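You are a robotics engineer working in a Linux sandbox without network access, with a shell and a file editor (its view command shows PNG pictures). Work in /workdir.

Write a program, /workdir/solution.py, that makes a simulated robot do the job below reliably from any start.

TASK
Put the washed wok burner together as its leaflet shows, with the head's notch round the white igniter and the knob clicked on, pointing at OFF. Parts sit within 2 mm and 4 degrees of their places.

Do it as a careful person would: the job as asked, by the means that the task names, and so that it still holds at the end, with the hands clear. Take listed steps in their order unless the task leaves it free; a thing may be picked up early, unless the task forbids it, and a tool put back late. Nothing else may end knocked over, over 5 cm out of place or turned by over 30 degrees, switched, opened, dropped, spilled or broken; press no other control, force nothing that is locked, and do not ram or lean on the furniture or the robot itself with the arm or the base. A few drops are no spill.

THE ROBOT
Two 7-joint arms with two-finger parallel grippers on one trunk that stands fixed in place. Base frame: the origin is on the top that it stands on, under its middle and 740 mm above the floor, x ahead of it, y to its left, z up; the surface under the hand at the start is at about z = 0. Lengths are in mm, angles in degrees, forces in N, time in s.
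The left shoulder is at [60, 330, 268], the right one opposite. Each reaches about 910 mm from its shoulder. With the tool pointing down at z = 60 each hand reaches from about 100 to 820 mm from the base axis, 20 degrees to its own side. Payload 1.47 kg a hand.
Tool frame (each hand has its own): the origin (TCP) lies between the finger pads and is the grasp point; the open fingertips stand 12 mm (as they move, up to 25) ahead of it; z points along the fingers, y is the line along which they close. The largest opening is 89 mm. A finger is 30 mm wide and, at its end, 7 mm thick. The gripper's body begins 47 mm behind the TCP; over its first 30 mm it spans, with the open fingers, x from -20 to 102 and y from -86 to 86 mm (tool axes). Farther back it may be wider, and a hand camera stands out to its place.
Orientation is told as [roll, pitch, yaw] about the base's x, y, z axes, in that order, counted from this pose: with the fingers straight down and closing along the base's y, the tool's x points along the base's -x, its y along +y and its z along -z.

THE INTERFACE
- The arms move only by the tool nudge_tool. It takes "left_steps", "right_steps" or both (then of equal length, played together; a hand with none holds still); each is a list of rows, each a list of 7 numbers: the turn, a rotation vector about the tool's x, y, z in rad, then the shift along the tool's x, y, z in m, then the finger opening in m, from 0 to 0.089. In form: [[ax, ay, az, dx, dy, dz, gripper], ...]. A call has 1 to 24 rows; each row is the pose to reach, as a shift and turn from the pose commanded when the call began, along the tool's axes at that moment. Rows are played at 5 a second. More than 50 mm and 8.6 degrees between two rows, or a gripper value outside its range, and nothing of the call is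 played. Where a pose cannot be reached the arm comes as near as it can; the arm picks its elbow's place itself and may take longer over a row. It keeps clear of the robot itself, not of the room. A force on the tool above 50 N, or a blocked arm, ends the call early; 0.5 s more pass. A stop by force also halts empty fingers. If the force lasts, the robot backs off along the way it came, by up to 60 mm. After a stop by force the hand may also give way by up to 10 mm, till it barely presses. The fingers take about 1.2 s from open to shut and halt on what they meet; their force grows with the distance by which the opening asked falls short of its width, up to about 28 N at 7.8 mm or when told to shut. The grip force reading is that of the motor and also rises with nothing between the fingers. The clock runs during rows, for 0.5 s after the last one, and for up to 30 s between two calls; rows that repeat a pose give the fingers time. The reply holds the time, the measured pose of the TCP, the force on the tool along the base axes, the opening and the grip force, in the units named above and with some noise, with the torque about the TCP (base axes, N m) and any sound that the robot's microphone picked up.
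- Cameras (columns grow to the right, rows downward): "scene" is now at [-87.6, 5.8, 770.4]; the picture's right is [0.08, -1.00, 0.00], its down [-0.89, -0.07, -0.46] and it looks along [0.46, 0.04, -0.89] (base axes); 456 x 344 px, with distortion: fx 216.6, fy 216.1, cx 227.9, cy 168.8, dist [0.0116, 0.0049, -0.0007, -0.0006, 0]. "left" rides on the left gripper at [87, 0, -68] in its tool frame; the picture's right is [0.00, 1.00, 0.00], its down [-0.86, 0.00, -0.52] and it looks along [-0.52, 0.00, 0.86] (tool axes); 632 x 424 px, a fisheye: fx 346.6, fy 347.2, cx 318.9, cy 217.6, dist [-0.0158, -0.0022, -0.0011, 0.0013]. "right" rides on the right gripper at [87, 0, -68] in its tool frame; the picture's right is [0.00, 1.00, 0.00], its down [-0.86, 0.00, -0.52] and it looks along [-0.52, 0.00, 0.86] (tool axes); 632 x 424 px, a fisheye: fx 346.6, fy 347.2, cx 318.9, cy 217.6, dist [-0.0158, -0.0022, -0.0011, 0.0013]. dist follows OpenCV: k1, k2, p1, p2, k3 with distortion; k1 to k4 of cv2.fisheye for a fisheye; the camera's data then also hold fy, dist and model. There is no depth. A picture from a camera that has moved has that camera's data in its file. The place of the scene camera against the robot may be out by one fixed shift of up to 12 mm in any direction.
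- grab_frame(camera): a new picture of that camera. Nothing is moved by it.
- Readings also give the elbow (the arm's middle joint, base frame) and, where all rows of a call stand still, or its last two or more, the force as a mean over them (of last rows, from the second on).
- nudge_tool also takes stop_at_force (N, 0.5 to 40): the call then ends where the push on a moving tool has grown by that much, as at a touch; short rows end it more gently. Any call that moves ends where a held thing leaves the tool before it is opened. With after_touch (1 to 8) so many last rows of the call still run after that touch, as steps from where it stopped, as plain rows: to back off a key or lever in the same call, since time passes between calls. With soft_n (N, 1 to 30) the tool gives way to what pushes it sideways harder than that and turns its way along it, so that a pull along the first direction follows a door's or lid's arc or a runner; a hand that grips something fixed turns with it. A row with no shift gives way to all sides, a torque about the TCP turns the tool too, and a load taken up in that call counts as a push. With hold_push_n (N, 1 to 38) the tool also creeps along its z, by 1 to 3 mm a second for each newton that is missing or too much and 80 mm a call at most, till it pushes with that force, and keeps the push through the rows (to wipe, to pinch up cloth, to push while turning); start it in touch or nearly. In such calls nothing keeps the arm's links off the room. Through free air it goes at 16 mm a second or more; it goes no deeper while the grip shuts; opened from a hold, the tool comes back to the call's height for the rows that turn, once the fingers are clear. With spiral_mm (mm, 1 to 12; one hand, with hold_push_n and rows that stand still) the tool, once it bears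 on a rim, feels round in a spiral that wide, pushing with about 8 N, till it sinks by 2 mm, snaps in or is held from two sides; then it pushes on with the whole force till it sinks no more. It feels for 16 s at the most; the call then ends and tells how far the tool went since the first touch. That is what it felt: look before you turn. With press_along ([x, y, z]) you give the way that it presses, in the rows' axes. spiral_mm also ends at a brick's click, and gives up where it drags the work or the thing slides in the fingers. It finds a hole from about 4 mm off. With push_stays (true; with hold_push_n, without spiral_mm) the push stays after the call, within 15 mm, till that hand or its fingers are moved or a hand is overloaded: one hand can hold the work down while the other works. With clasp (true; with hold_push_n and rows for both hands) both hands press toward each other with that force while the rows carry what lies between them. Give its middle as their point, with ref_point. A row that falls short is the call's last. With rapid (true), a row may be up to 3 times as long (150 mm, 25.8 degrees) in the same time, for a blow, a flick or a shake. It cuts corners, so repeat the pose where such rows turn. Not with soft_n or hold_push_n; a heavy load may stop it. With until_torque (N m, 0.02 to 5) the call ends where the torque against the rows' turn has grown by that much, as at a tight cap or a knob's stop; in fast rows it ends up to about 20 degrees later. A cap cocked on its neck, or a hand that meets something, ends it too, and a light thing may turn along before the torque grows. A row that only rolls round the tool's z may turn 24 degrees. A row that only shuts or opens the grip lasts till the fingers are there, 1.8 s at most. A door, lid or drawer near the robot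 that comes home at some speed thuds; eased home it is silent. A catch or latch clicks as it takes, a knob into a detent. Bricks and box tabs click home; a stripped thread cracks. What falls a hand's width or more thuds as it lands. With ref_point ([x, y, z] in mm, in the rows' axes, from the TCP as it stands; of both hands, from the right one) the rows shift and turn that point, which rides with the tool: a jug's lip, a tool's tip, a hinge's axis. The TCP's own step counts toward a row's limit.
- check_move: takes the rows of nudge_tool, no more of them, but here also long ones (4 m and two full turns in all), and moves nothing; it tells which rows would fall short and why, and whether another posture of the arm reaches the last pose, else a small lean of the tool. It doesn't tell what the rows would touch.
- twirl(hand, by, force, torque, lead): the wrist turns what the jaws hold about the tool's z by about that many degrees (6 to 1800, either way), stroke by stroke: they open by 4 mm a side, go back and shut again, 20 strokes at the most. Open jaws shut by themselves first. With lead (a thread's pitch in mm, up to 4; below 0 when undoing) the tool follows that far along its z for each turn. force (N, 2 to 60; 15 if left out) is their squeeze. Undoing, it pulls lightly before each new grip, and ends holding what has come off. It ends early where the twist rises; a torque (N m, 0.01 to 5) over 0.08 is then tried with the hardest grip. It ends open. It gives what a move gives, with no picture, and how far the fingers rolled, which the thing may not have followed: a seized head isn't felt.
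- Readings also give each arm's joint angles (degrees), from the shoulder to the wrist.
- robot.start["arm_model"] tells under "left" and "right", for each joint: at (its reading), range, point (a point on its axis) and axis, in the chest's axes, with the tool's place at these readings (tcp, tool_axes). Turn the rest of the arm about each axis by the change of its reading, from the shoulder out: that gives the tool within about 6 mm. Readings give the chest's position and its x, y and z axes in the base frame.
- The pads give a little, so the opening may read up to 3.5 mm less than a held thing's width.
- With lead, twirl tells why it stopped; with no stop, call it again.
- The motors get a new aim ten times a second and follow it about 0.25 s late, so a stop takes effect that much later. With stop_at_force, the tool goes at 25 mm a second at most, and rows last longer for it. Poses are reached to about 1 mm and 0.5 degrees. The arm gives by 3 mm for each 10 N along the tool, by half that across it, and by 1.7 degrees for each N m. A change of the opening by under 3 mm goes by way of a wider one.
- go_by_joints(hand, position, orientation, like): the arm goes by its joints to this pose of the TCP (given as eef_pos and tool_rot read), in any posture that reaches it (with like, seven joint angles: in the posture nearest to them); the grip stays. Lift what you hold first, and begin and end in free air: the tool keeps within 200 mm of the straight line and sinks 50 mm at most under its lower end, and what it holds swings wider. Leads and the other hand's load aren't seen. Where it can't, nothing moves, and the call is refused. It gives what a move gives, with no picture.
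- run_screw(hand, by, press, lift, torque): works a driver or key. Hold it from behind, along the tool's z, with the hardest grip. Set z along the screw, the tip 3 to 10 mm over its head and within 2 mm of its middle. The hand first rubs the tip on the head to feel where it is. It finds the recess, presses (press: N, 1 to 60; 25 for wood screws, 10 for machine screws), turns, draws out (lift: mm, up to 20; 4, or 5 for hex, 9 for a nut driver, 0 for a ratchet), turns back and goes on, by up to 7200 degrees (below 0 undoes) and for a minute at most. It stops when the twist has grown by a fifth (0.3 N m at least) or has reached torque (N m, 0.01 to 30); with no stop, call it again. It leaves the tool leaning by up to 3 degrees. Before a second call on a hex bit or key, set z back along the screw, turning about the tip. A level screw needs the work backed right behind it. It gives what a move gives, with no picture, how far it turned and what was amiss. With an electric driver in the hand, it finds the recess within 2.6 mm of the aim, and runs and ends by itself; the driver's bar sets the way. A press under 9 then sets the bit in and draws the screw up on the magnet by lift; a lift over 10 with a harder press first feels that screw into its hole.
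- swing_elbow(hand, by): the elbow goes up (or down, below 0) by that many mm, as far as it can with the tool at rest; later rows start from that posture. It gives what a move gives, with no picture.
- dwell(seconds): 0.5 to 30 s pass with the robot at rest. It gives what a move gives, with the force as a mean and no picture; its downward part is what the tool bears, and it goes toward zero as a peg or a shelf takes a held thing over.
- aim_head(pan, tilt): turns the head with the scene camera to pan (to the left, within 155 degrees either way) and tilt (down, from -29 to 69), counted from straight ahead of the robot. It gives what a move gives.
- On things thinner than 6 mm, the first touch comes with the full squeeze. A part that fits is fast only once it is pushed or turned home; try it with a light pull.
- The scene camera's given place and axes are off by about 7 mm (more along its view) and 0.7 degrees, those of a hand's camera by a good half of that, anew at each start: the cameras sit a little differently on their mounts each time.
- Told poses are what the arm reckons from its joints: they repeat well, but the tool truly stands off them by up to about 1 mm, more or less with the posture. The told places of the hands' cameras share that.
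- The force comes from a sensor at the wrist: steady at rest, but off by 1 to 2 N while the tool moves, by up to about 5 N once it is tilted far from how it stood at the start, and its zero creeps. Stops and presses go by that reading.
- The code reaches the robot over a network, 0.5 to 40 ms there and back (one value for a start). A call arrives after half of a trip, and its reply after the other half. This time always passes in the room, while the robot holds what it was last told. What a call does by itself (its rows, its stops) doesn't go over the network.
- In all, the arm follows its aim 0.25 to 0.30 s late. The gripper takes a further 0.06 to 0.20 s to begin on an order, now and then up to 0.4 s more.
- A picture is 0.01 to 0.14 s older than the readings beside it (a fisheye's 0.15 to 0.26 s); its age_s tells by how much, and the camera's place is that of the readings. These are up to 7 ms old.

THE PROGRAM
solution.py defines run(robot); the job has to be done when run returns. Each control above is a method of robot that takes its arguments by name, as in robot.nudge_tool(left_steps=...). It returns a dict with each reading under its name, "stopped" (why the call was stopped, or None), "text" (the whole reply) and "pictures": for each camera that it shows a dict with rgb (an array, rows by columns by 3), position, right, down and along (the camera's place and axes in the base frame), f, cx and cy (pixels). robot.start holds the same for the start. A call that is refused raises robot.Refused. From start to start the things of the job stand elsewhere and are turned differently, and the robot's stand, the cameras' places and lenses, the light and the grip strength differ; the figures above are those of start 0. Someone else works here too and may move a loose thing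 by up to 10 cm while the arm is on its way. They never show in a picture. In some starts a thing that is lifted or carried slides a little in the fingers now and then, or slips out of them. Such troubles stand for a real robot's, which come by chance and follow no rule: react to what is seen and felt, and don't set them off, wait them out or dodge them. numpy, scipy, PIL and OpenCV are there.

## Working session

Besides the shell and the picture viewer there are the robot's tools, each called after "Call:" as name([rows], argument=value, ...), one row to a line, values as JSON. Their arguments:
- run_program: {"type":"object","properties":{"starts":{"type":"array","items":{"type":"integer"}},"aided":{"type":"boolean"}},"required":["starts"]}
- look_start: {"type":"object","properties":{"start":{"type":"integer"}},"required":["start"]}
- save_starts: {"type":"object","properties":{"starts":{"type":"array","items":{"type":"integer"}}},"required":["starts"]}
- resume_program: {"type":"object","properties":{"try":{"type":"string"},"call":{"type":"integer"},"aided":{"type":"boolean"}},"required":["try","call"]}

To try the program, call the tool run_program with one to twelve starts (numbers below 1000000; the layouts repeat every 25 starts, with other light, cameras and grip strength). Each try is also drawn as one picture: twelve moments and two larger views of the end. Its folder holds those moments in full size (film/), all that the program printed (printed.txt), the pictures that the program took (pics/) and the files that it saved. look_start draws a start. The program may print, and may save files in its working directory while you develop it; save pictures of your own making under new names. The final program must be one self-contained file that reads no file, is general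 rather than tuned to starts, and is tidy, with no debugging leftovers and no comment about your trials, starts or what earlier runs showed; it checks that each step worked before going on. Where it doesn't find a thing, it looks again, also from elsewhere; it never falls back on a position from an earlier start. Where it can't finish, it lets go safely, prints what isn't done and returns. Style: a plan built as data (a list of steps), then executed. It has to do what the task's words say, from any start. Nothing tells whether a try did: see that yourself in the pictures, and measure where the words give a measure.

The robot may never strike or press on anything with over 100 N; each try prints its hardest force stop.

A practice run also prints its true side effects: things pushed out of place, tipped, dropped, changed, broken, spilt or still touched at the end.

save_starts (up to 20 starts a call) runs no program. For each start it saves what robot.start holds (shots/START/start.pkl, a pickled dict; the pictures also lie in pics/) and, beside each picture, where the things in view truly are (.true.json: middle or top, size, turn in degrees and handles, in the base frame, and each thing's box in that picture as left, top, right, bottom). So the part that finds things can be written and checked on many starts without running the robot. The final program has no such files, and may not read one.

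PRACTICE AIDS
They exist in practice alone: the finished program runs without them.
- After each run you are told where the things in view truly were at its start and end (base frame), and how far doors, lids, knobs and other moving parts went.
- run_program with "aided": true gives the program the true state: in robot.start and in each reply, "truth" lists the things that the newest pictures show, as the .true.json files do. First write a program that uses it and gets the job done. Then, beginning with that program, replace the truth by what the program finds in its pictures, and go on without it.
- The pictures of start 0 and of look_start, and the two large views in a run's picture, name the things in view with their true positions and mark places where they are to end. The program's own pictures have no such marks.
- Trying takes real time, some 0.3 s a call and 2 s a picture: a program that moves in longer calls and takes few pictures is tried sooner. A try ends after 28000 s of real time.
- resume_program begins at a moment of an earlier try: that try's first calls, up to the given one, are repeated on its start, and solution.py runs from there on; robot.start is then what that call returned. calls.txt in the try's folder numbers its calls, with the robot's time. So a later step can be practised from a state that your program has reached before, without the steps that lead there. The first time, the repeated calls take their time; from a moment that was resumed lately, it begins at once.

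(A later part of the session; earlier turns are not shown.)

```bash
cd /workdir; cat dev/job.py
```

```text
from finding import *
# ---------------------------------------------------------------- the job

FINGER_ROOM = 1.7       # the least gap between a finger and anything but the part that it holds
TOUCH = 4.0             # the force that counts as a touch
RELEASE = 6.0           # how far the fingers open to let go
LEAST_SHARE = 0.35      # of a part's edges that a picture has to bear out
FLOOR = Shape([Solid(150, -10, 0)])


def wedge(foot, middle):
    """The space of the leaflet, which leans back behind the burner."""
    return Thing(Shape([Solid([(0, 0), (200, 0), (200, 270), (95, 270)], -300, 300, HIDDEN, turn(0, 90))]), shift(foot, middle))


class Job:
    """What is known of the burner and its parts, and the steps that put it together."""

    def __init__(self, robot):
        self.rig = Rig(robot)
        self.room, self.hands = self.rig.room, self.rig.hands
        self.stands = [Thing(Shape([Solid(65, 0, 12), Solid(48, 0, 270)]), shift(*hand.chain.shoulder[:2]))
                       for hand in self.hands.values()] + [Thing(Shape([Solid(55, 0, 60), Solid(30, 0, 700)]), shift(10))]
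        self.body = None        # the body's frame
        self.fitted = {}        # part: its frame in the body's
        self.loose = {}         # part: where it was last seen
        self.views = []         # pictures of the table from before anything was moved

    # ------------------------------------------------------------ the scene

    def assembly(self, body=None):
        body = self.body if body is None else body
        return [Thing(BODY.shape, body)] + [Thing(part.shape, body @ frame) for part, frame in self.fitted.items()]

    def scenery(self, without=None):
        return (self.stands + [self.room.tall['leaflet']] + self.assembly()
                + [thing for part, thing in self.loose.items() if part is not without])

    def update_room(self):
        drums = [Solid(40, 0, 31)] + [Solid(p.radius, 0, frame[2, 3] + p.height, frame=shift(*frame[:2, 3]))
                                      for p, frame in self.fitted.items()]
        self.room.tall['burner'] = Thing(Shape(drums), self.body)
        self.ceiling = self.body[2, 3] + max(drum.high for drum in drums) + 18

    def use(self, hand):
        hand.other.park()
        return hand

    def look_at(self, target, yaw, slant, reach, favourite=None, only=False, leeway=30.0):
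        """Looks at a place from about this side and this far, with a hand that can; yaw None leaves the side free."""
        options = []
        for hand in [favourite] if only else self.hands.values():
            for aside, extra in product((0, -0.5, 0.5, -1, 1, -2, 2), (0, 25, 55, 90)):
                tool = camera_at(target, (hand.bearing(target) if yaw is None else yaw) + aside * leeway, slant, reach + extra)
                joints, strain = hand.best_posture(tool, OPEN)
                change = 3 * (hand is not favourite) if favourite else not hand.other.parked
                options.append((strain + hand.stretch(tool) + aside ** 2 + (extra / 30) ** 2 + change, hand, joints))
        _, hand, joints = min(options, key=lambda entry: entry[0])
        self.use(hand).travel(joints)
        return hand.look()

    # ------------------------------------------------------------ getting to know the place

    def find_body(self):
        """Finds the body roughly, and with it what the arms have to keep clear of at first."""
        view = View(self.rig.robot.start['pictures']['scene'])
        for pan in (0, 25, -25, None):
            found = spot(view, BODY, PLATE_HEIGHT, [])
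            if found:
                break
            if pan is None:
                raise Trouble('the burner is not in sight')
            self.rig.call('aim_head', pan=pan, tilt=60)
            view = View(self.rig.robot.grab_frame(camera='scene')['pictures']['scene'])
        self.body = found[0][1]
        edge = bare_table_ends([view], [], np.arange(200, 700, 4.0), np.arange(400, 1000, 4.0), 1, 0.12)
        self.room.left_wall = max(self.room.left_wall, edge - 35)
        self.room.tall['leaflet'] = wedge(self.body[0, 3] + 120, self.body[1, 3])
        self.update_room()

    def calibrate_camera(self, side):
        """Finds the body exactly, and how a hand's camera really sits, from views all round."""
        hand = self.hands[side]
        for offset in (0, 30, -30):
            middle = self.body[:3, 3]
            view = self.look_at(middle, hand.bearing(middle) + offset, 10, 330, hand, True)
            for _, frame in spot(view, BODY, PLATE_HEIGHT, [], middle, 120)[:1]:
                body = Thing(BODY.shape, frame)
                slide(view, body, [], 12)
                body, share = refit([view], body, doubt((8, 8, 0.1), (0.1, 0.1, 3)), [], COARSE)
                self.body = body.frame
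                LOG('rough body', side, share, self.body[:3, 3], yaw_of(self.body))  #dev
            self.update_room()
            middle = self.body[:3, 3]
            views = [self.look_at(middle, hand.bearing(middle) + offset / 2 + yaw, slant, 210, hand, True, 15)
                     for yaw, slant in ((45, 15), (135, 35), (-45, 35), (-135, 15))]
            mount, body, share = calibrate(views, self.body)
            LOG('calibrated', side, share, TW(mount), 'body', body[:3, 3], yaw_of(body), tilt_of(body))  #dev
            if share > 0.5:
                view.frame, hand.mount, self.body = view.told @ mount, mount, body
                self.views += [view] + views
                return self.update_room()
        raise Trouble(f'the {side} camera does not make out the burner')

    def measure_room(self):
        scenery, middle = self.assembly(), self.body[1, 3]
        edge = bare_table_ends(self.views, scenery, np.arange(200, 700, 4.0), np.arange(400, 1000, 4.0), 1, 0.25)
        foot = bare_table_ends(self.views, scenery, np.arange(self.body[0, 3] + 100, 740, 3.0),
                               np.arange(middle - 120, middle + 120, 4.0), 0, 0.7)
        self.room.left_wall = max(self.room.left_wall, edge + 5)
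        self.room.tall['leaflet'] = wedge(foot - 3, middle)
        LOG('room', self.room.left_wall, foot)  #dev

    def survey_views(self):
        """Vantage points that between them show the whole table: target, yaw and slant."""
        y = self.body[1, 3]
        return [entry for side in (-1, 1) for entry in (
            ((330, y + side * 250, 0), 180, 0), ((370, y + side * 450, 0), side * 90, 15))]

    def survey(self):
        """Looks over the table and notes where the parts lie."""
        views = [self.look_at(target, yaw, slant, 420) for target, yaw, slant in self.survey_views()]
        self.views += views
        self.measure_room()
        found = [(*entry, fitting.part) for fitting in FITTINGS for entry in self.candidates(views, fitting.part)]
        for merit, thing, part in sorted(found, key=lambda entry: -entry[0]):
            LOG('  survey', part.name, round(merit, 2), ERR(part, thing))  #dev
            if merit > 0.2 and part not in self.loose and not self.taken(part, thing.frame):
                self.loose[part] = thing

    # ------------------------------------------------------------ finding a part

    def taken(self, part, frame):
        """Whether a place is that of another part of the same stuff, which could be mistaken for this one."""
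        return any(other is not part and other.stuff == part.stuff and np.hypot(*(thing.frame - frame)[:2, 3]) < 20
                   for other, thing in self.loose.items())

    def lies(self, part, frame):
        """The heights on which a part may lie at a place, and how it may lean."""
        x, y, _ = apply(inverse(self.body), frame[:3, 3])
        if max(abs(x + 25) - 128, abs(y) - 108) > 0:
            return (0.0, BOARD_HEIGHT), part.tilts
        tops = {0.0} | {round(f[2, 3] + p.height) for p, f in self.fitted.items() if np.hypot(x, y) < p.radius + part.foot}
        return self.body[2, 3] + np.array(sorted(tops)), (8, 16)

    def candidates(self, views, part, near=None, bases=(BOARD_HEIGHT / 2,)):
        """Places in some pictures that look like a part, each with its merit."""
        scenery, tried, found = self.scenery(part), [], []
        spots = [(*entry, view) for view in views for base in bases for entry in spot(view, part, base, scenery, near)]
        spots.sort(key=lambda entry: -entry[0])
        for likeness, frame, view in spots:
            fresh = all(distance(frame, other) > 20 for other in tried) and not self.taken(part, frame)
            if fresh and len(tried) < 3 and likeness > 0.55 * max([0.4] + [merit for merit, _ in found]):
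                tried.append(frame)
                thing, share = examine([view], part, frame, scenery, *self.lies(part, frame))
                found.append((likeness * share, thing))
                if likeness * share > 0.55:
                    break
        return found

    def search(self, part, near):
        """Looks for a part, first round a place and then all over the table."""
        stops = [((*near[:2], 20), None, 15, 330)] * (near is not None)
        stops += [(target, yaw + aside, slant + more, 420 - 3 * more)
                  for aside, more in ((0, 0), (60, 15)) for target, yaw, slant in self.survey_views()]
        stops += [((x, self.body[1, 3] + y, 0), 180, 20, 380) for x, y in ((330, 0), (150, 0), (150, -450), (150, 450))]
        for target, yaw, slant, reach in stops:
            try:
                view = self.look_at(target, yaw, slant, reach)
            except Trouble:
                continue
            found = self.candidates([view], part, None, (BOARD_HEIGHT / 2, PLATE_HEIGHT + 12))
            for merit, thing in sorted(found, key=lambda entry: -entry[0]):
                LOG('  search', part.name, round(merit, 2), ERR(part, thing))  #dev
                self.loose[part] = thing
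                view = self.study(part) if merit > 0.2 else None
                if view:
                    return view
        self.loose.pop(part, None)
        raise Lost(f'the {part.name} is not to be found')

    def study(self, part, yaw=None, favourite=None):
        """Takes a close look at where a part should be; gives the view if it is there."""
        place = self.loose[part].frame[:3, 3]
        view = self.look_at(place + UP * part.level, yaw, 32, 170 + part.radius / 2, favourite)
        return view if self.recognise(part, [view]) else None

    def recognise(self, part, views):
        """Finds a part's pose from close views, the first of which is the newest."""
        known, scenery = self.loose[part], self.scenery(part)
        thing, share = examine(views, part, known.frame, scenery, *self.lies(part, known.frame))
        if share < 0.55:
            spots = spot(views[0], part, known.frame[2, 3], scenery, known.frame[:3, 3], 110)
            for _, frame in [entry for entry in spots if not self.taken(part, entry[1])][:2]:
                other = examine(views, part, frame, scenery, *self.lies(part, frame))
                thing, share = max((thing, share), other, key=lambda entry: entry[1])
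        LOG('  recognise', part.name, len(views), round(share, 2), ERR(part, thing))  #dev
        if share > LEAST_SHARE:
            self.loose[part] = thing
        return share > LEAST_SHARE

    # ------------------------------------------------------------ planning a hold

    def leeway(self, things, tool, widths):
        """How far the tool has to stay above a pose for the fingers to be clear; None if that is too far."""
        return next((up for up in range(5) if hand_gap(things, shift(z=up) @ tool, widths) > FINGER_ROOM), None)

    def seating(self, fitting, hand, grip, width):
        """The best way to seat a part that is held so: cost, turn about its axis, and height to let go at."""
        options, things = [(np.inf, None, None)], self.assembly() + [self.room.tall['leaflet']]
        for angle in range(0, 360, fitting.part.period or 15):
            tool = self.body @ fitting.seat @ turn(2, angle) @ grip
            options.append((hand.best_posture(tool, width, True)[1], angle, tool))
        best = options[0]
        for strain, angle, tool in sorted(options, key=lambda entry: entry[0]):
            if strain >= best[0]:
                return best
            drop = self.leeway(things, tool, (width, width + RELEASE))
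            if drop is not None:
                high = shift(z=self.ceiling - (self.body @ fitting.seat)[2, 3]) @ tool
                cramped = max(0, 5 - hand_gap(things, shift(z=drop) @ tool, (width + RELEASE,))) / 2
                cost = strain + drop + cramped + hand.best_posture(high, width)[1]
                best = min(best, (cost, angle, drop), key=lambda entry: entry[0])

    def hover(self, tool):
        """The pose above a hold from which the open hand looks at the part."""
        return tool @ shift(z=-(max(CLUTTER_HEIGHT + 28, tool[2, 3] + 35) - tool[2, 3] + 22) / -tool[2, 2])

    def choose(self, fitting, shunned, only=None):
        """The hand, the hold and the tool pose that take a part with the least strain and with room for the fingers.

        The costs are added in stages, each time for the option that is cheapest so far.
        """
        part, frame = fitting.part, self.loose[fitting.part].frame
        things, options, seatings = self.scenery(part), [], {}
        floor = [Thing(FLOOR, frame)] * bool(tilt_of(frame) < 1.5 and frame[2, 3] < 2 * BOARD_HEIGHT)
        for hand, hold in only or product(self.hands.values(), fitting.holds):
            tool = frame @ hold.frame
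            avoided = sum(8 / (1 + (np.linalg.norm(tool[:3] - other[:3], axis=0) @ (1.5, 1.5, 0, 0.04)) ** 2) for other in shunned)
            avoided += 0.3 * np.linalg.norm(tool[:3, 0] - hand.last_choice[:3, 0])
            options.append((hold.cost + avoided + hand.stretch(tool), 0, len(options), hand, hold, 0))
        heapq.heapify(options)
        while options:
            cost, stage, number, hand, hold, up = heapq.heappop(options)
            tool, widths = frame @ shift(z=up) @ hold.frame, (hold.width, hold.width + hold.slack)
            if stage == 0:
                cost += hand.best_posture(tool, widths[1], True)[1]
            elif stage == 1:
                cost += hand.best_posture(self.hover(tool), OPEN)[1]
            elif stage == 2:
                key = hand, (inverse(hold.grip)[:3, 0 if part.period else 2:].round(1) + 0.0).tobytes()
                if key not in seatings:
                    seatings[key] = self.seating(fitting, hand, hold.grip, hold.width)[0]
                cost += seatings[key]
            elif stage == 3:
                up = self.leeway(things + floor, tool, widths)
                room = min(hand_gap(things, tool @ shift(z=-back), widths[1:]) for back in (12, 30, 60))
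                cost += np.inf if up is None or room < FINGER_ROOM else 2 * up + max(0, 10 - room) / 2
            else:
                LOG('  choose', hand.side, 'cost %.1f hold cost %.1f up %d' % (cost, hold.cost, up), 'yaw %.0f tilt %.0f' % (yaw_of(tool @ pose(TOOL_DOWN)), tilt_of(tool)))  #dev
                hand.last_choice = tool
                return hand, hold, tool
            if np.isfinite(cost):
                heapq.heappush(options, (cost, stage + 1, number, hand, hold, up))
        raise Trouble(f'no hand can take the {part.name} as it lies')

    # ------------------------------------------------------------ picking up

    def approach(self, fitting, shunned):
        """Brings an open hand over a part whose pose two close views agree on; gives the hand, hold and tool pose."""
        part = fitting.part
        for _ in range(4):
            known = self.loose.get(part)
            view = known and self.study(part, *self.side_view(fitting, shunned))
            view = view or self.search(part, known.frame[:3, 3] if known else None)
            for _ in range(3):
                hand, hold, planned = self.choose(fitting, shunned)
                self.use(hand).travel(hand.best_posture(self.hover(planned), OPEN)[0])
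                newest = hand.look()
                if not self.recognise(part, [newest, view]):
                    self.recognise(part, [newest])
                    break
                near = [(hand, other) for other in fitting.holds if other.width == hold.width
                        and np.linalg.norm(to_twist(inverse(planned) @ self.loose[part].frame @ other.frame) / doubt(15, 12)) < 1]
                try:
                    if near:
                        return self.choose(fitting, shunned, near)
                except Trouble:
                    pass
        raise Trouble(f'the {part.name} does not stay put')

    def side_view(self, fitting, shunned):
        """The side to study a part from, across the way in which a hand is likely to come, and that hand."""
        try:
            hand, _, tool = self.choose(fitting, shunned)
        except Trouble:
            return None, None
        yaw = yaw_of(tool @ pose(TOOL_DOWN))
        return yaw + np.copysign(80, wrap(hand.bearing(tool[:3, 3]) - yaw)), hand

    def pick(self, fitting, shunned):
        """Takes a part and lifts it; gives the hand that has it."""
        part = fitting.part
        hand, hold, tool = self.approach(fitting, shunned)
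        shunned.append(tool)
        hand.order = hold.width + hold.slack
        hand.move(tool @ shift(z=-part.height - 12), step=10)
        hand.grip(hand.order)
        hand.move(tool, step=4, stop_at_force=TOUCH)
        short = apply(inverse(hand.tool), tool[:3, 3])[2]
        LOG('  down', 'short %.1f' % short, TW(inverse(tool) @ hand.tool))  #dev
        if short > 4:
            raise Trouble(f'the fingers met something beside the {part.name}')
        hand.grip(0)
        LOG('  gripped', hand.width, hold.width)  #dev
        if abs(hand.width - hold.width) > 3:
            raise Trouble(f'the fingers missed the {part.name}')
        hand.take(part, inverse(hand.tool) @ self.loose.pop(part).frame @ hold.frame @ inverse(hold.grip))
        hand.move(hand.aim @ shift(z=-10), step=5)
        hand.rise(self.ceiling)
        self.watch_load(hand, hand.look(), self.scenery())
        return hand

    def watch_load(self, hand, view, scenery):
        """Checks that a hand still has its part, and finds how that sits in the fingers."""
        hand.check_load()
        thing, share = follow([view], hand.part, Thing(hand.part.shape, hand.tool @ hand.held), scenery)
        LOG('  held', round(share, 2), 'change', TW(inverse(hand.tool @ hand.held) @ thing.frame), ERR(hand.part, thing))  #dev
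        if share > 0.25:
            hand.take(hand.part, inverse(hand.tool) @ thing.frame)
        return share

    # ------------------------------------------------------------ putting on

    def watch_burner(self, view, scenery):
        """The body's frame as a view shows it; also notes how the parts on it have shifted."""
        things = self.assembly()
        shares = fit([view], [(things, doubt((1.5, 1.5, 0.7), (0.15, 0.15, 0.4)))], scenery)[1]
        body = things[0].frame
        if self.fitted:
            fit([view], [([thing], part.doubt((0.5, 0.5, 0.01), 0.01, 0.5)) for part, thing in zip(self.fitted, things[1:])],
                scenery + things[:1], FINE[2:])
            self.fitted = {part: inverse(body) @ thing.frame for part, thing in zip(self.fitted, things[1:])}
        LOG('  burner', np.array([s[0] for s in shares.values()]).round(2), TW(inverse(self.body) @ body), [f[:2, 3].round(1).tolist() for f in self.fitted.values()])  #dev
        return body

    def goal(self, fitting):
        """Where a part belongs in the body's frame: on the body's axis, as far as the play of its guide allows."""
        if fitting.host is BODY:
            return fitting.seat
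        host = self.fitted[fitting.host]
        play = np.linalg.norm(host[:2, 3])
        pulled = shift(*host[:2, 3] * max(0, 1 - 0.5 / (play + 1e-6)))
        return pulled @ fitting.seat @ turn(2, wrap(yaw_of(host), 90) if fitting.host is GRATE else 0)

    def misfit(self, fitting, frame):
        """How a part at this frame in the body's is out: sideways, upward, by tilt and by turn."""
        off = inverse(self.goal(fitting)) @ frame
        period = fitting.part.period
        return np.array([np.hypot(*off[:2, 3]), off[2, 3], tilt_of(off), abs(wrap(yaw_of(off), period)) if period else 0])

    def sight(self, hand):
        """Looks at the held part and the burner together; gives the body's frame."""
        view = hand.look()
        self.watch_load(hand, view, self.scenery())
        return self.watch_burner(view, [Thing(hand.part.shape, hand.tool @ hand.held)])

    def put_on(self, fitting, hand):
        """Carries a part over its seat and lowers it in by eye and by touch; tells whether it went home."""
        part = fitting.part
        _, angle, drop = self.seating(fitting, hand, inverse(hand.held), hand.width)
        if angle is None:
            raise Trouble(f'the {part.name} cannot go on as it is held')

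        def tool_at(body, height, aside=(0, 0)):
            return body @ shift(*aside, height) @ self.goal(fitting) @ turn(2, angle) @ inverse(hand.held)
        above = self.ceiling - (self.body @ fitting.seat)[2, 3]
        hand.travel(hand.best_posture(tool_at(self.body, above), hand.width)[0])
        hand.check_load()
        body = self.body
        for aside in ((0, 0), (0, 0), (1, 0), (-0.5, 0.9), (-0.5, -0.9)):
            hand.move(tool_at(body, fitting.depth + 14), step=5, stop_at_force=2 * TOUCH)
            body = self.sight(hand)
            hand.move(tool_at(body, fitting.depth + 3, aside), step=5, stop_at_force=2 * TOUCH)
            LOG('  entry', TW(inverse(hand.aim) @ hand.tool))  #dev
            drop = self.leeway(self.assembly(body), tool_at(body, 0), (hand.width, hand.width + RELEASE))
            drop = 4 if drop is None else drop
            touched = hand.move(tool_at(body, drop or -2, aside), step=2, stop_at_force=TOUCH)
            LOG('  felt', self.misfit(fitting, inverse(body) @ hand.tool @ hand.held))  #dev
            if fitting.clicks and self.click_on(hand, apply(inverse(tool_at(body, 0)), hand.tool[:3, 3])):
                return True
            body = self.sight(hand)
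            seen = self.misfit(fitting, inverse(body) @ hand.tool @ hand.held)
            LOG('  lowered', 'drop', drop, bool(touched), 'seen', seen, hand.reading('ft_force'))  #dev
            if not fitting.clicks and (seen < (2.2, max(drop + 1.2, 2.6), 3, 3)).all():
                return True
            hand.move(shift(z=fitting.depth + 3) @ hand.aim, step=5)
        hand.move(tool_at(body, fitting.depth + 3), step=5, stop_at_force=2 * TOUCH)
        hand.move(tool_at(body, drop), step=2, stop_at_force=TOUCH)
        return False

    def click_on(self, hand, short):
        """Feels a held part onto its pin and presses it home; tells whether it then withstands a light pull."""
        if np.linalg.norm(short) > 3 or self.rig.reply.get('heard') != 'snap':
            hand.press(12, spiral_mm=4)
        fast = hand.move(shift(z=4) @ hand.aim, step=0.4, stop_at_force=2)
        LOG('  click', short, bool(fast), hand.reading('ft_force'))  #dev
        return bool(fast) and self.rig.reply.get('heard') != 'pop'

    def let_go(self, hand):
        """Opens the fingers a little, draws back and notes where a part was left."""
        if hand.part:
            self.loose[hand.part] = Thing(hand.part.shape, hand.tool @ hand.held)
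        hand.take(None)
        if hand.order == 0:
            hand.grip(hand.width + RELEASE)
        if hand.tool[2, 3] < self.ceiling + 20:
            hand.move(hand.aim @ shift(z=-20), step=5)
        hand.rise(max(CLUTTER_HEIGHT + 18, self.ceiling * (distance(hand.tool, self.body) < 260)))
        if hand.order < OPEN:
            hand.grip(OPEN)

    def check(self, fitting, hand):
        """Tells whether a part that was let go sits in its place, looking from more sides if need be."""
        part, views, goal = fitting.part, [hand.look()], self.body @ self.goal(fitting)
        left, facing = self.loose[part].frame, yaw_of(hand.tool @ pose(TOOL_DOWN))
        self.loose[part] = thing = Thing(part.shape, shift(z=goal[2, 3] - left[2, 3]) @ left)
        for aside in (0, 110, -110):
            if aside:
                views.append(self.look_at(goal[:3, 3], facing + aside, 30, 170 + part.radius / 2))
            body = self.watch_burner(views[-1], [thing])
            views[-1].frame = self.body @ inverse(body) @ views[-1].frame
            found, share = follow(views, part, thing, self.scenery(part))
            out = self.misfit(fitting, inverse(self.body) @ found.frame)
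            LOG('  check', len(views), round(share, 2), out, ERR(part, found))  #dev
            if share > LEAST_SHARE and (abs(out) < (1.9, 1.8, 2.5, 2.8)).all() and (aside or part is not HEAD):
                self.fitted[part] = pose(spin(2, yaw_of(inverse(self.body) @ found.frame)),
                                         (*apply(inverse(self.body), found.frame[:3, 3])[:2], fitting.seat[2, 3]))
                del self.loose[part]
                self.update_room()
                return True
        self.loose[part] = found if share > LEAST_SHARE else thing
        return False

    def set_down(self, hand):
        """After a mishap: lowers whatever the hand still holds till it rests, and clears the hand."""
        if hand.part and hand.has_load():
            hand.move(shift(z=-(hand.tool @ hand.held)[2, 3]) @ hand.aim, step=10, stop_at_force=TOUCH)
        self.let_go(hand)

    def fit_part(self, fitting):
        """Picks a part up, puts it on and checks it, as often as it takes."""
        shunned = []
        for _ in range(8):
            try:
                LOG('==', fitting.part.name, self.rig.calls, self.rig.reply['time_s'])  #dev
                hand = self.pick(fitting, shunned)
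                home = self.put_on(fitting, hand)
                self.let_go(hand)
                if (home or not fitting.clicks) and self.check(fitting, hand):
                    return
            except Lost:
                raise
            except Trouble as trouble:
                print(f'{fitting.part.name}: {trouble}')
                self.clear_hands()
        raise Trouble(f'the {fitting.part.name} does not go on')

    def clear_hands(self):
        for hand in self.hands.values():
            if not hand.parked:
                self.set_down(hand)

    def withdraw(self):
        for hand in self.hands.values():
            hand.park()


PLAN = [('find the burner', Job.find_body),
        ('calibrate the left camera', Job.calibrate_camera, 'left'),
        ('calibrate the right camera', Job.calibrate_camera, 'right'),
        ('find the parts', Job.survey),
        *[(f'put on the {fitting.part.name}', Job.fit_part, fitting) for fitting in FITTINGS],
        ('take the hands away', Job.withdraw)]


def run(robot):
    job = Job(robot)
    DEV(job)  #dev
    for number, (title, action, *arguments) in enumerate(PLAN):
        try:
            action(job, *arguments)
            print('done:', title)
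        except Trouble as trouble:
            print(f'Stopped, as {trouble}. Not done:', '; '.join(step[0] for step in PLAN[number:]))
            with suppress(Trouble):
                job.clear_hands()
                job.withdraw()
            return
```

```bash
cd /workdir; cat dev/parts.py dev/finding.py
```

```text
from motion import *
# ---------------------------------------------------------------- the burner and its parts

CELL = 2.0
QUARTERS = [turn(2, angle) for angle in (0, 90, 180, 270)]
PLATE_HEIGHT, BOARD_HEIGHT = 55.0, 9.0
SPINDLE = shift(-123.6, -60.1)
NOTCH = [(25, -4.2), (52, -9.2), (52, 9.2), (25, 4.2)]
SLOTS = [[(-66, -5), (66, -5), (66, 5), (-66, 5)], [(-5, -66), (5, -66), (5, 66), (-5, 66)]]


class Part:
    """How a piece of the burner looks. A loose part's frame lies under its middle."""

    def __init__(self, name, stuff, solids, level, period=0, yaws=(0,), turn_step=None, tilts=(), spacing=2.0):
        self.name, self.stuff, self.shape = name, stuff, Shape(solids, spacing)
        self.level = level      # the height of its widest section
        self.period = period    # the turn after which it looks the same; 0 for a round part
        self.tilts = tilts      # how it may lean when it lies across a board's edge
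        reaches, heights = np.linalg.norm(self.shape.points[:, :2], axis=1), self.shape.points[:, 2]
        self.radius, self.height, self.foot = reaches.max(), heights.max(), reaches[heights < heights.min() + 1].max()
        steps = np.arange(-self.radius // CELL - 7, self.radius // CELL + 8) * CELL
        steps = steps - steps.mean()
        section = np.stack(np.broadcast_arrays(steps[:, None], steps, level), -1)
        self.stencils = {}      # for each yaw, where the section lies and where its surroundings do
        for yaw in yaws:
            gap = self.shape.gap(apply(turn(2, -yaw), section))
            self.stencils[yaw] = [np.float32(zone / zone.sum()) for zone in (gap < 0.8, (gap > 5) & (gap < 13))]
        self.turn_step, self.marks = turn_step, None
        if turn_step:           # the edges that show how a nearly round part is turned
            self.marks = Shape(solids, 1.0)
            circling = np.cross(UP, unit(self.marks.points * (1, 1, 0)))
            self.marks.keep(abs((circling * self.marks.directions).sum(1)) < 0.9)

    def doubt(self, mm, tilt, yaw):
        return doubt(mm, (tilt, tilt, yaw if self.period else 0.01))


# The body's frame lies on its top plate in the burner's middle, with x toward the back, as OFF is seen from the knob.
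BODY = Part('burner body', RED,
            [box(-153.5, 102.5, -108.5, 108.5, -50, -2.2, RED), tube(37.8, 40.2, 0, 6, STEEL), tube(40.2, 41.5, 0, 3, STEEL),
             tube(22, 25.7, 0, 11.8, STEEL), Solid(2.8, 0, 30.8, WHITE, shift(-33)), Solid(2.9, 0, 13, BRASS, SPINDLE),
             Solid(3.8, 0, 0.5, BRASS)]
            + [box(-8.3, 8.3, -8.3, 8.3, 0, 5.7, STEEL, q @ shift(80, 80), [box(-5.7, 5.7, -5.7, 5.7, 0, 5.7)]) for q in QUARTERS],
            -12, 360, range(-60, 61, 3))
PAN = Part('drip pan', STEEL, [tube(43.2, 74.6, 0, 1.8, STEEL), tube(72.3, 74.6, 1.8, 14.3, STEEL)], 1.7, tilts=(4,))
HEAD = Part('burner head', STEEL,
            [Solid(20.5, 0, 14.1, STEEL), Solid(50.8, 14.1, 21.6, STEEL, cuts=[Solid(NOTCH, 14.1, 21.6)]),
             tube(48.5, 50.8, 21.6, 27.5, STEEL, [NOTCH]), Solid(9.6, 21.6, 32.7, STEEL)],
            21, 360, turn_step=3, tilts=(17,))
RING = Part('brass flame ring', BRASS, [tube(38.7, 46.85, 0, 12.4, BRASS)], 7, tilts=(9,))
COVER = Part('black ring cover', IRON, [tube(38.1, 51.3, 6, 9.4, IRON), tube(48.5, 51.3, 0, 6, IRON)], 7, tilts=(7,))
CROWN = Part('brass flame crown', BRASS, [tube(10.95, 16.8, 0, 15.6, BRASS)], 9, tilts=(20, 29), spacing=1.2)
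CAP = Part('black burner cap', IRON, [Solid(21.5, 5, 9.3, IRON), tube(18.5, 21.5, 0, 5, IRON)], 7, tilts=(16,), spacing=1.2)
GRATE = Part('square grate', IRON,
             [s for q in QUARTERS for s in (
                 box(76.3, 83.7, 76.3, 83.7, 0, 19.3, IRON, q), box(76.3, 83.7, -83.7, 83.7, 19.3, 25.7, IRON, q),
                 box(76.3, 83.7, -3.7, 3.7, 25.7, 44.8, IRON, q), box(44.2, 83.7, -3.7, 3.7, 44.8, 54.3, IRON, q))],
             22, 90, range(0, 90, 4), tilts=(3,), spacing=3.0)
WOK_RING = Part('wok ring', IRON,
                [tube(60, 64.9, 0, 7, IRON, SLOTS), tube(60, 64.9, 7, 17.2, IRON)]
                + [Solid([(58, 17.2), (64.9, 17.2), (64.9, 29.5), (62.5, 29.5)], -2.9, 2.9, IRON, q @ turn(0, 90)) for q in QUARTERS],
                10, 90, turn_step=1.5, tilts=(7,))
KNOB = Part('gas knob', IRON,
            [Solid(17.8, 0, 13, IRON), box(-15.5, 15.2, -5.4, 5.4, 13, 27.5, IRON), box(2, 15.2, -1.65, 1.65, 27.5, 27.9, WHITE)],
            10, 360, turn_step=5, tilts=(18,), spacing=1.2)


class Hold:
    """A way to take a part, closing along its radius, with the fingertips' lowest corner at a spot.

    The tool may lean in the plane of its pads, or pry across it; the part then tips to the pads as they shut.
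    """

    def __init__(self, spot, width, slack, lean, pry, cost):
        side = np.copysign(1, lean)
        leaning = (shift(side * max(6, 15 - abs(lean) / 2)) @ turn(1, lean) @ pose(TOOL_DOWN)
                   @ shift(15 * side, 0, -finger_reach(width)))
        self.frame, self.grip = spot @ turn(0, pry) @ leaning, spot @ leaning   # the tool on the part, coming and shut
        self.width, self.slack, self.cost = width, slack, cost + abs(lean) / 4 + abs(pry) / 2


def holds(radius, height, width, slack, angles=range(0, 360, 15), leans=(0,), pries=(0,), places=(np.eye(4),), cost=0.0):
    """Holds this far out and this high, at some angles round a part."""
    return [Hold(place @ turn(2, angle) @ shift(0, radius, height) @ turn(2, flip), width, slack, lean, pry, cost)
            for place, angle, flip, lean, pry in product(places, angles, (0, 180) if radius else (0,), leans, pries)]


class Fitting:
    """How one part goes on: its seat in the body's frame, what guides it and over how many mm, and how to hold it."""

    def __init__(self, part, seat, host, depth, ways, clicks=False):
        self.part, self.seat, self.host, self.depth, self.holds, self.clicks = part, seat, host, depth, ways, clicks


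SLIGHT, STEEP, PRIES = (0, -12, 12, -24, 24), (0, -12, 12, -24, 24, -36, 36, -46, 46), (0, -8, 8)
FITTINGS = [
    Fitting(PAN, np.eye(4), BODY, 6, holds(72.8, 4, 4.3, 14, pries=PRIES)),
    Fitting(HEAD, turn(2, 180), BODY, 17,    # held, if it can be, with the notch toward the camera
            holds(0, 23.5, 20, 16, range(135, 226, 9), SLIGHT) + holds(0, 23.5, 20, 16, range(-120, 121, 15), SLIGHT, cost=12)),
    Fitting(RING, shift(z=22), HEAD, 6, holds(41.5, 4.5, 11.1, 14, pries=PRIES + (-15, 15))),
    Fitting(COVER, shift(z=29), RING, 6, holds(43.2, 4.3, 15.8, 14, pries=PRIES + (-15, 15))),
    Fitting(CROWN, shift(z=22), HEAD, 11, holds(0, 4, 34, 16, leans=STEEP)),
    Fitting(CAP, shift(z=31.3), CROWN, 5, holds(0, 2, 42.9, 16, leans=SLIGHT)),
    Fitting(GRATE, np.eye(4), BODY, 6, holds(0, 42.5, 8.1, 16, (0, 180), places=[q @ shift(57) for q in QUARTERS])),
    Fitting(WOK_RING, shift(z=48), GRATE, 7, holds(61.5, 2.5, 6.6, 14, (28, 45, 62), pries=PRIES, places=QUARTERS)),
    Fitting(KNOB, SPINDLE @ shift(z=2.4), BODY, 12,
            holds(0, 15, 11.9, 16, (0, 180), STEEP) + holds(0, 2.5, 35.6, 16, leans=STEEP, cost=4), clicks=True),
]
from parts import *
# ---------------------------------------------------------------- finding things


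def spot(view, part, base, scenery, near=None, radius=200.0):
    """The likeliest places of a part in a picture, if it lies on this height: a list of likeness and frame."""
    centre, size = ((370, 0), (400, 900)) if near is None else (near[:2], (radius + part.radius,) * 2)
    xs, ys = (np.arange(c - s, c + s, CELL) for c, s in zip(centre, size))
    looks, seen = view.from_above(part.stuff, xs, ys, base + part.level, scenery)
    rows, columns = (np.flatnonzero(seen.any(axis)) for axis in (1, 0))
    if not len(rows):
        return []
    window = slice(max(rows[0] - 40, 0), rows[-1] + 40), slice(max(columns[0] - 40, 0), columns[-1] + 40)
    xs, ys, looks, seen = xs[window[0]], ys[window[1]], looks[window], seen[window]
    scores = []
    for stencils in part.stencils.values():
        sums = [[cv2.filter2D(layer, -1, stencil, borderType=cv2.BORDER_CONSTANT) for layer in (looks, seen)]
                for stencil in stencils]
        (inside, shown), (outside, round_it) = sums
        scores.append((inside / (shown + 0.01) - outside / (round_it + 0.01)) * ramp(np.minimum(shown, round_it), 0.2, 0.8))
    best, yaws = np.max(scores, 0), np.array(list(part.stencils))[np.argmax(scores, 0)]
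    peaks = np.argwhere((best == ndimage.maximum_filter(best, 15)) & (best > 0.15))
    found = [(best[i, j], shift(xs[i], ys[j], base) @ turn(2, yaws[i, j])) for i, j in peaks]
    return sorted(found, key=lambda entry: -entry[0])[:3]


def bare_table_ends(views, scenery, xs, ys, axis, least):
    """How far along x or y a strip of the table is seen to be bare wood over more than some share of its width."""
    looks, seen = np.sum([view.from_above(TABLE, xs, ys, 0.0, scenery) for view in views], 0)
    evidence = ((looks - least * seen) / np.maximum(seen, 1)).sum(1 - axis)
    return (xs, ys)[axis][np.cumsum(evidence).argmax()]


def slide(view, thing, scenery, reach=6.0):
    """Shifts a thing on the level to where its edges agree best with a picture, and tells how well."""
    edges = Edges(view, thing, scenery + [thing])
    if len(edges.local) < 20:
        return 0.0
    steps = np.arange(-reach, reach + 0.1, 1.2)
    shifts = np.stack(np.meshgrid(steps, steps, 0), -1).reshape(-1, 3)
    support = edges.support(shifts)
    thing.frame = shift(*shifts[support.argmax()]) @ thing.frame
    return support.max()


def refit(views, thing, spread, scenery, reaches=FINE):
    """A thing fitted to some pictures, and the least share of it that one of them bears out."""
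    thing = Thing(thing.shape, thing.frame)
    return thing, fit(views, [([thing], spread)], scenery, reaches)[1][thing].min()


def follow(views, part, thing, scenery):
    """Refits a part that most likely is where it was, but may have slid or tipped."""
    stayed = refit(views, thing, part.doubt(1.5, 2.5, 2.5), scenery)
    slid = refit(views, thing, part.doubt(6, 8, 8), scenery, WIDE)
    return slid if slid[1] > stayed[1] + 0.06 else stayed


def best_turn(views, part, thing, scenery):
    """Turns a nearly round part about its axis to where its marks show in the pictures."""
    def agreement(angle):
        turned = Thing(part.marks, thing.frame @ turn(2, angle))
        found = [Edges(view, turned, scenery + [Thing(part.shape, turned.frame)]) for view in views]
        return sum(edges.support(np.zeros((1, 3)))[0] * len(edges.local) for edges in found if len(edges.local))
    thing.frame = thing.frame @ turn(2, max(np.arange(0, part.period, part.turn_step), key=agreement))


def examine(views, part, rough, scenery, bases, tilts):
    """The full pose of a part that was spotted in the first view, and the least share of it borne out."""
    eye, middle = views[0].frame[:3, 3], apply(rough, UP * part.level)
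    lies = [shift(z=base) for base in bases]
    lies += [turn(2, way) @ shift(z=bases[0] + part.foot * np.sin(np.radians(tilt))) @ turn(0, tilt) @ turn(2, -way)
             for tilt in tilts for way in range(0, 360, 45)]
    guesses = []
    for lie in lies:
        lie = lie @ turn(2, yaw_of(rough))
        lifted = apply(lie, UP * part.level)
        on_ray = middle + (eye - middle) * (lifted[2] - middle[2]) / (eye[2] - middle[2])
        thing = Thing(part.shape, shift(*(on_ray - lifted)) @ lie)
        guesses.append((slide(views[0], thing, scenery), thing))
    flat, leaning = guesses[:len(bases)], sorted(guesses[len(bases):], key=lambda entry: -entry[0])[:3]
    level, free = part.doubt((6, 6, 0.7), 0.5, 6), part.doubt((6, 6, 5), 5, 6)
    results = [(*refit(views, thing, level, scenery, COARSE[2:]), level, 0.03) for _, thing in flat]
    results += [(*refit(views, thing, free, scenery, COARSE[2:]), free, 0.0) for _, thing in leaning]
    thing, share, spread, _ = max(results, key=lambda entry: entry[1] + entry[3])
    if part.marks:
        best_turn(views, part, thing, scenery)
        return refit(views, thing, spread, scenery)
    return thing, share


def calibrate(views, rough):
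    """From views all round the body: the camera's error of place, the body's frame and the mean share borne out."""
    frames = []
    for view in views:
        body = Thing(BODY.shape, rough)
        slide(view, body, [], 18)
        frames.append(refit([view], body, doubt(8, 2), [], COARSE)[0].frame)

    def misses(x):
        mount, back = from_twist(x[:6]), inverse(rough @ from_twist(x[6:]))
        gaps = [to_twist(back @ view.told @ mount @ inverse(view.frame) @ frame) for view, frame in zip(views, frames)]
        return np.r_[(np.array(gaps) / doubt(1, 0.4)).ravel(), x[:6] / doubt(8, 1), x[6:] / doubt((50, 50, 0.3), (0.1, 0.1, 10))]
    x = least_squares(misses, np.zeros(12), loss='soft_l1').x
    body = Thing(BODY.shape, rough @ from_twist(x[6:]))
    for view in views:
        view.frame = view.told @ from_twist(x[:6])
    rest, shares = fit(views, [([body], doubt((5, 5, 0.2), (0.1, 0.1, 3)))], mount=doubt(3, 0.5))
    for view in views:
        view.frame = view.frame @ rest
    return from_twist(x[:6]) @ rest, body.frame, shares[body].mean()
```

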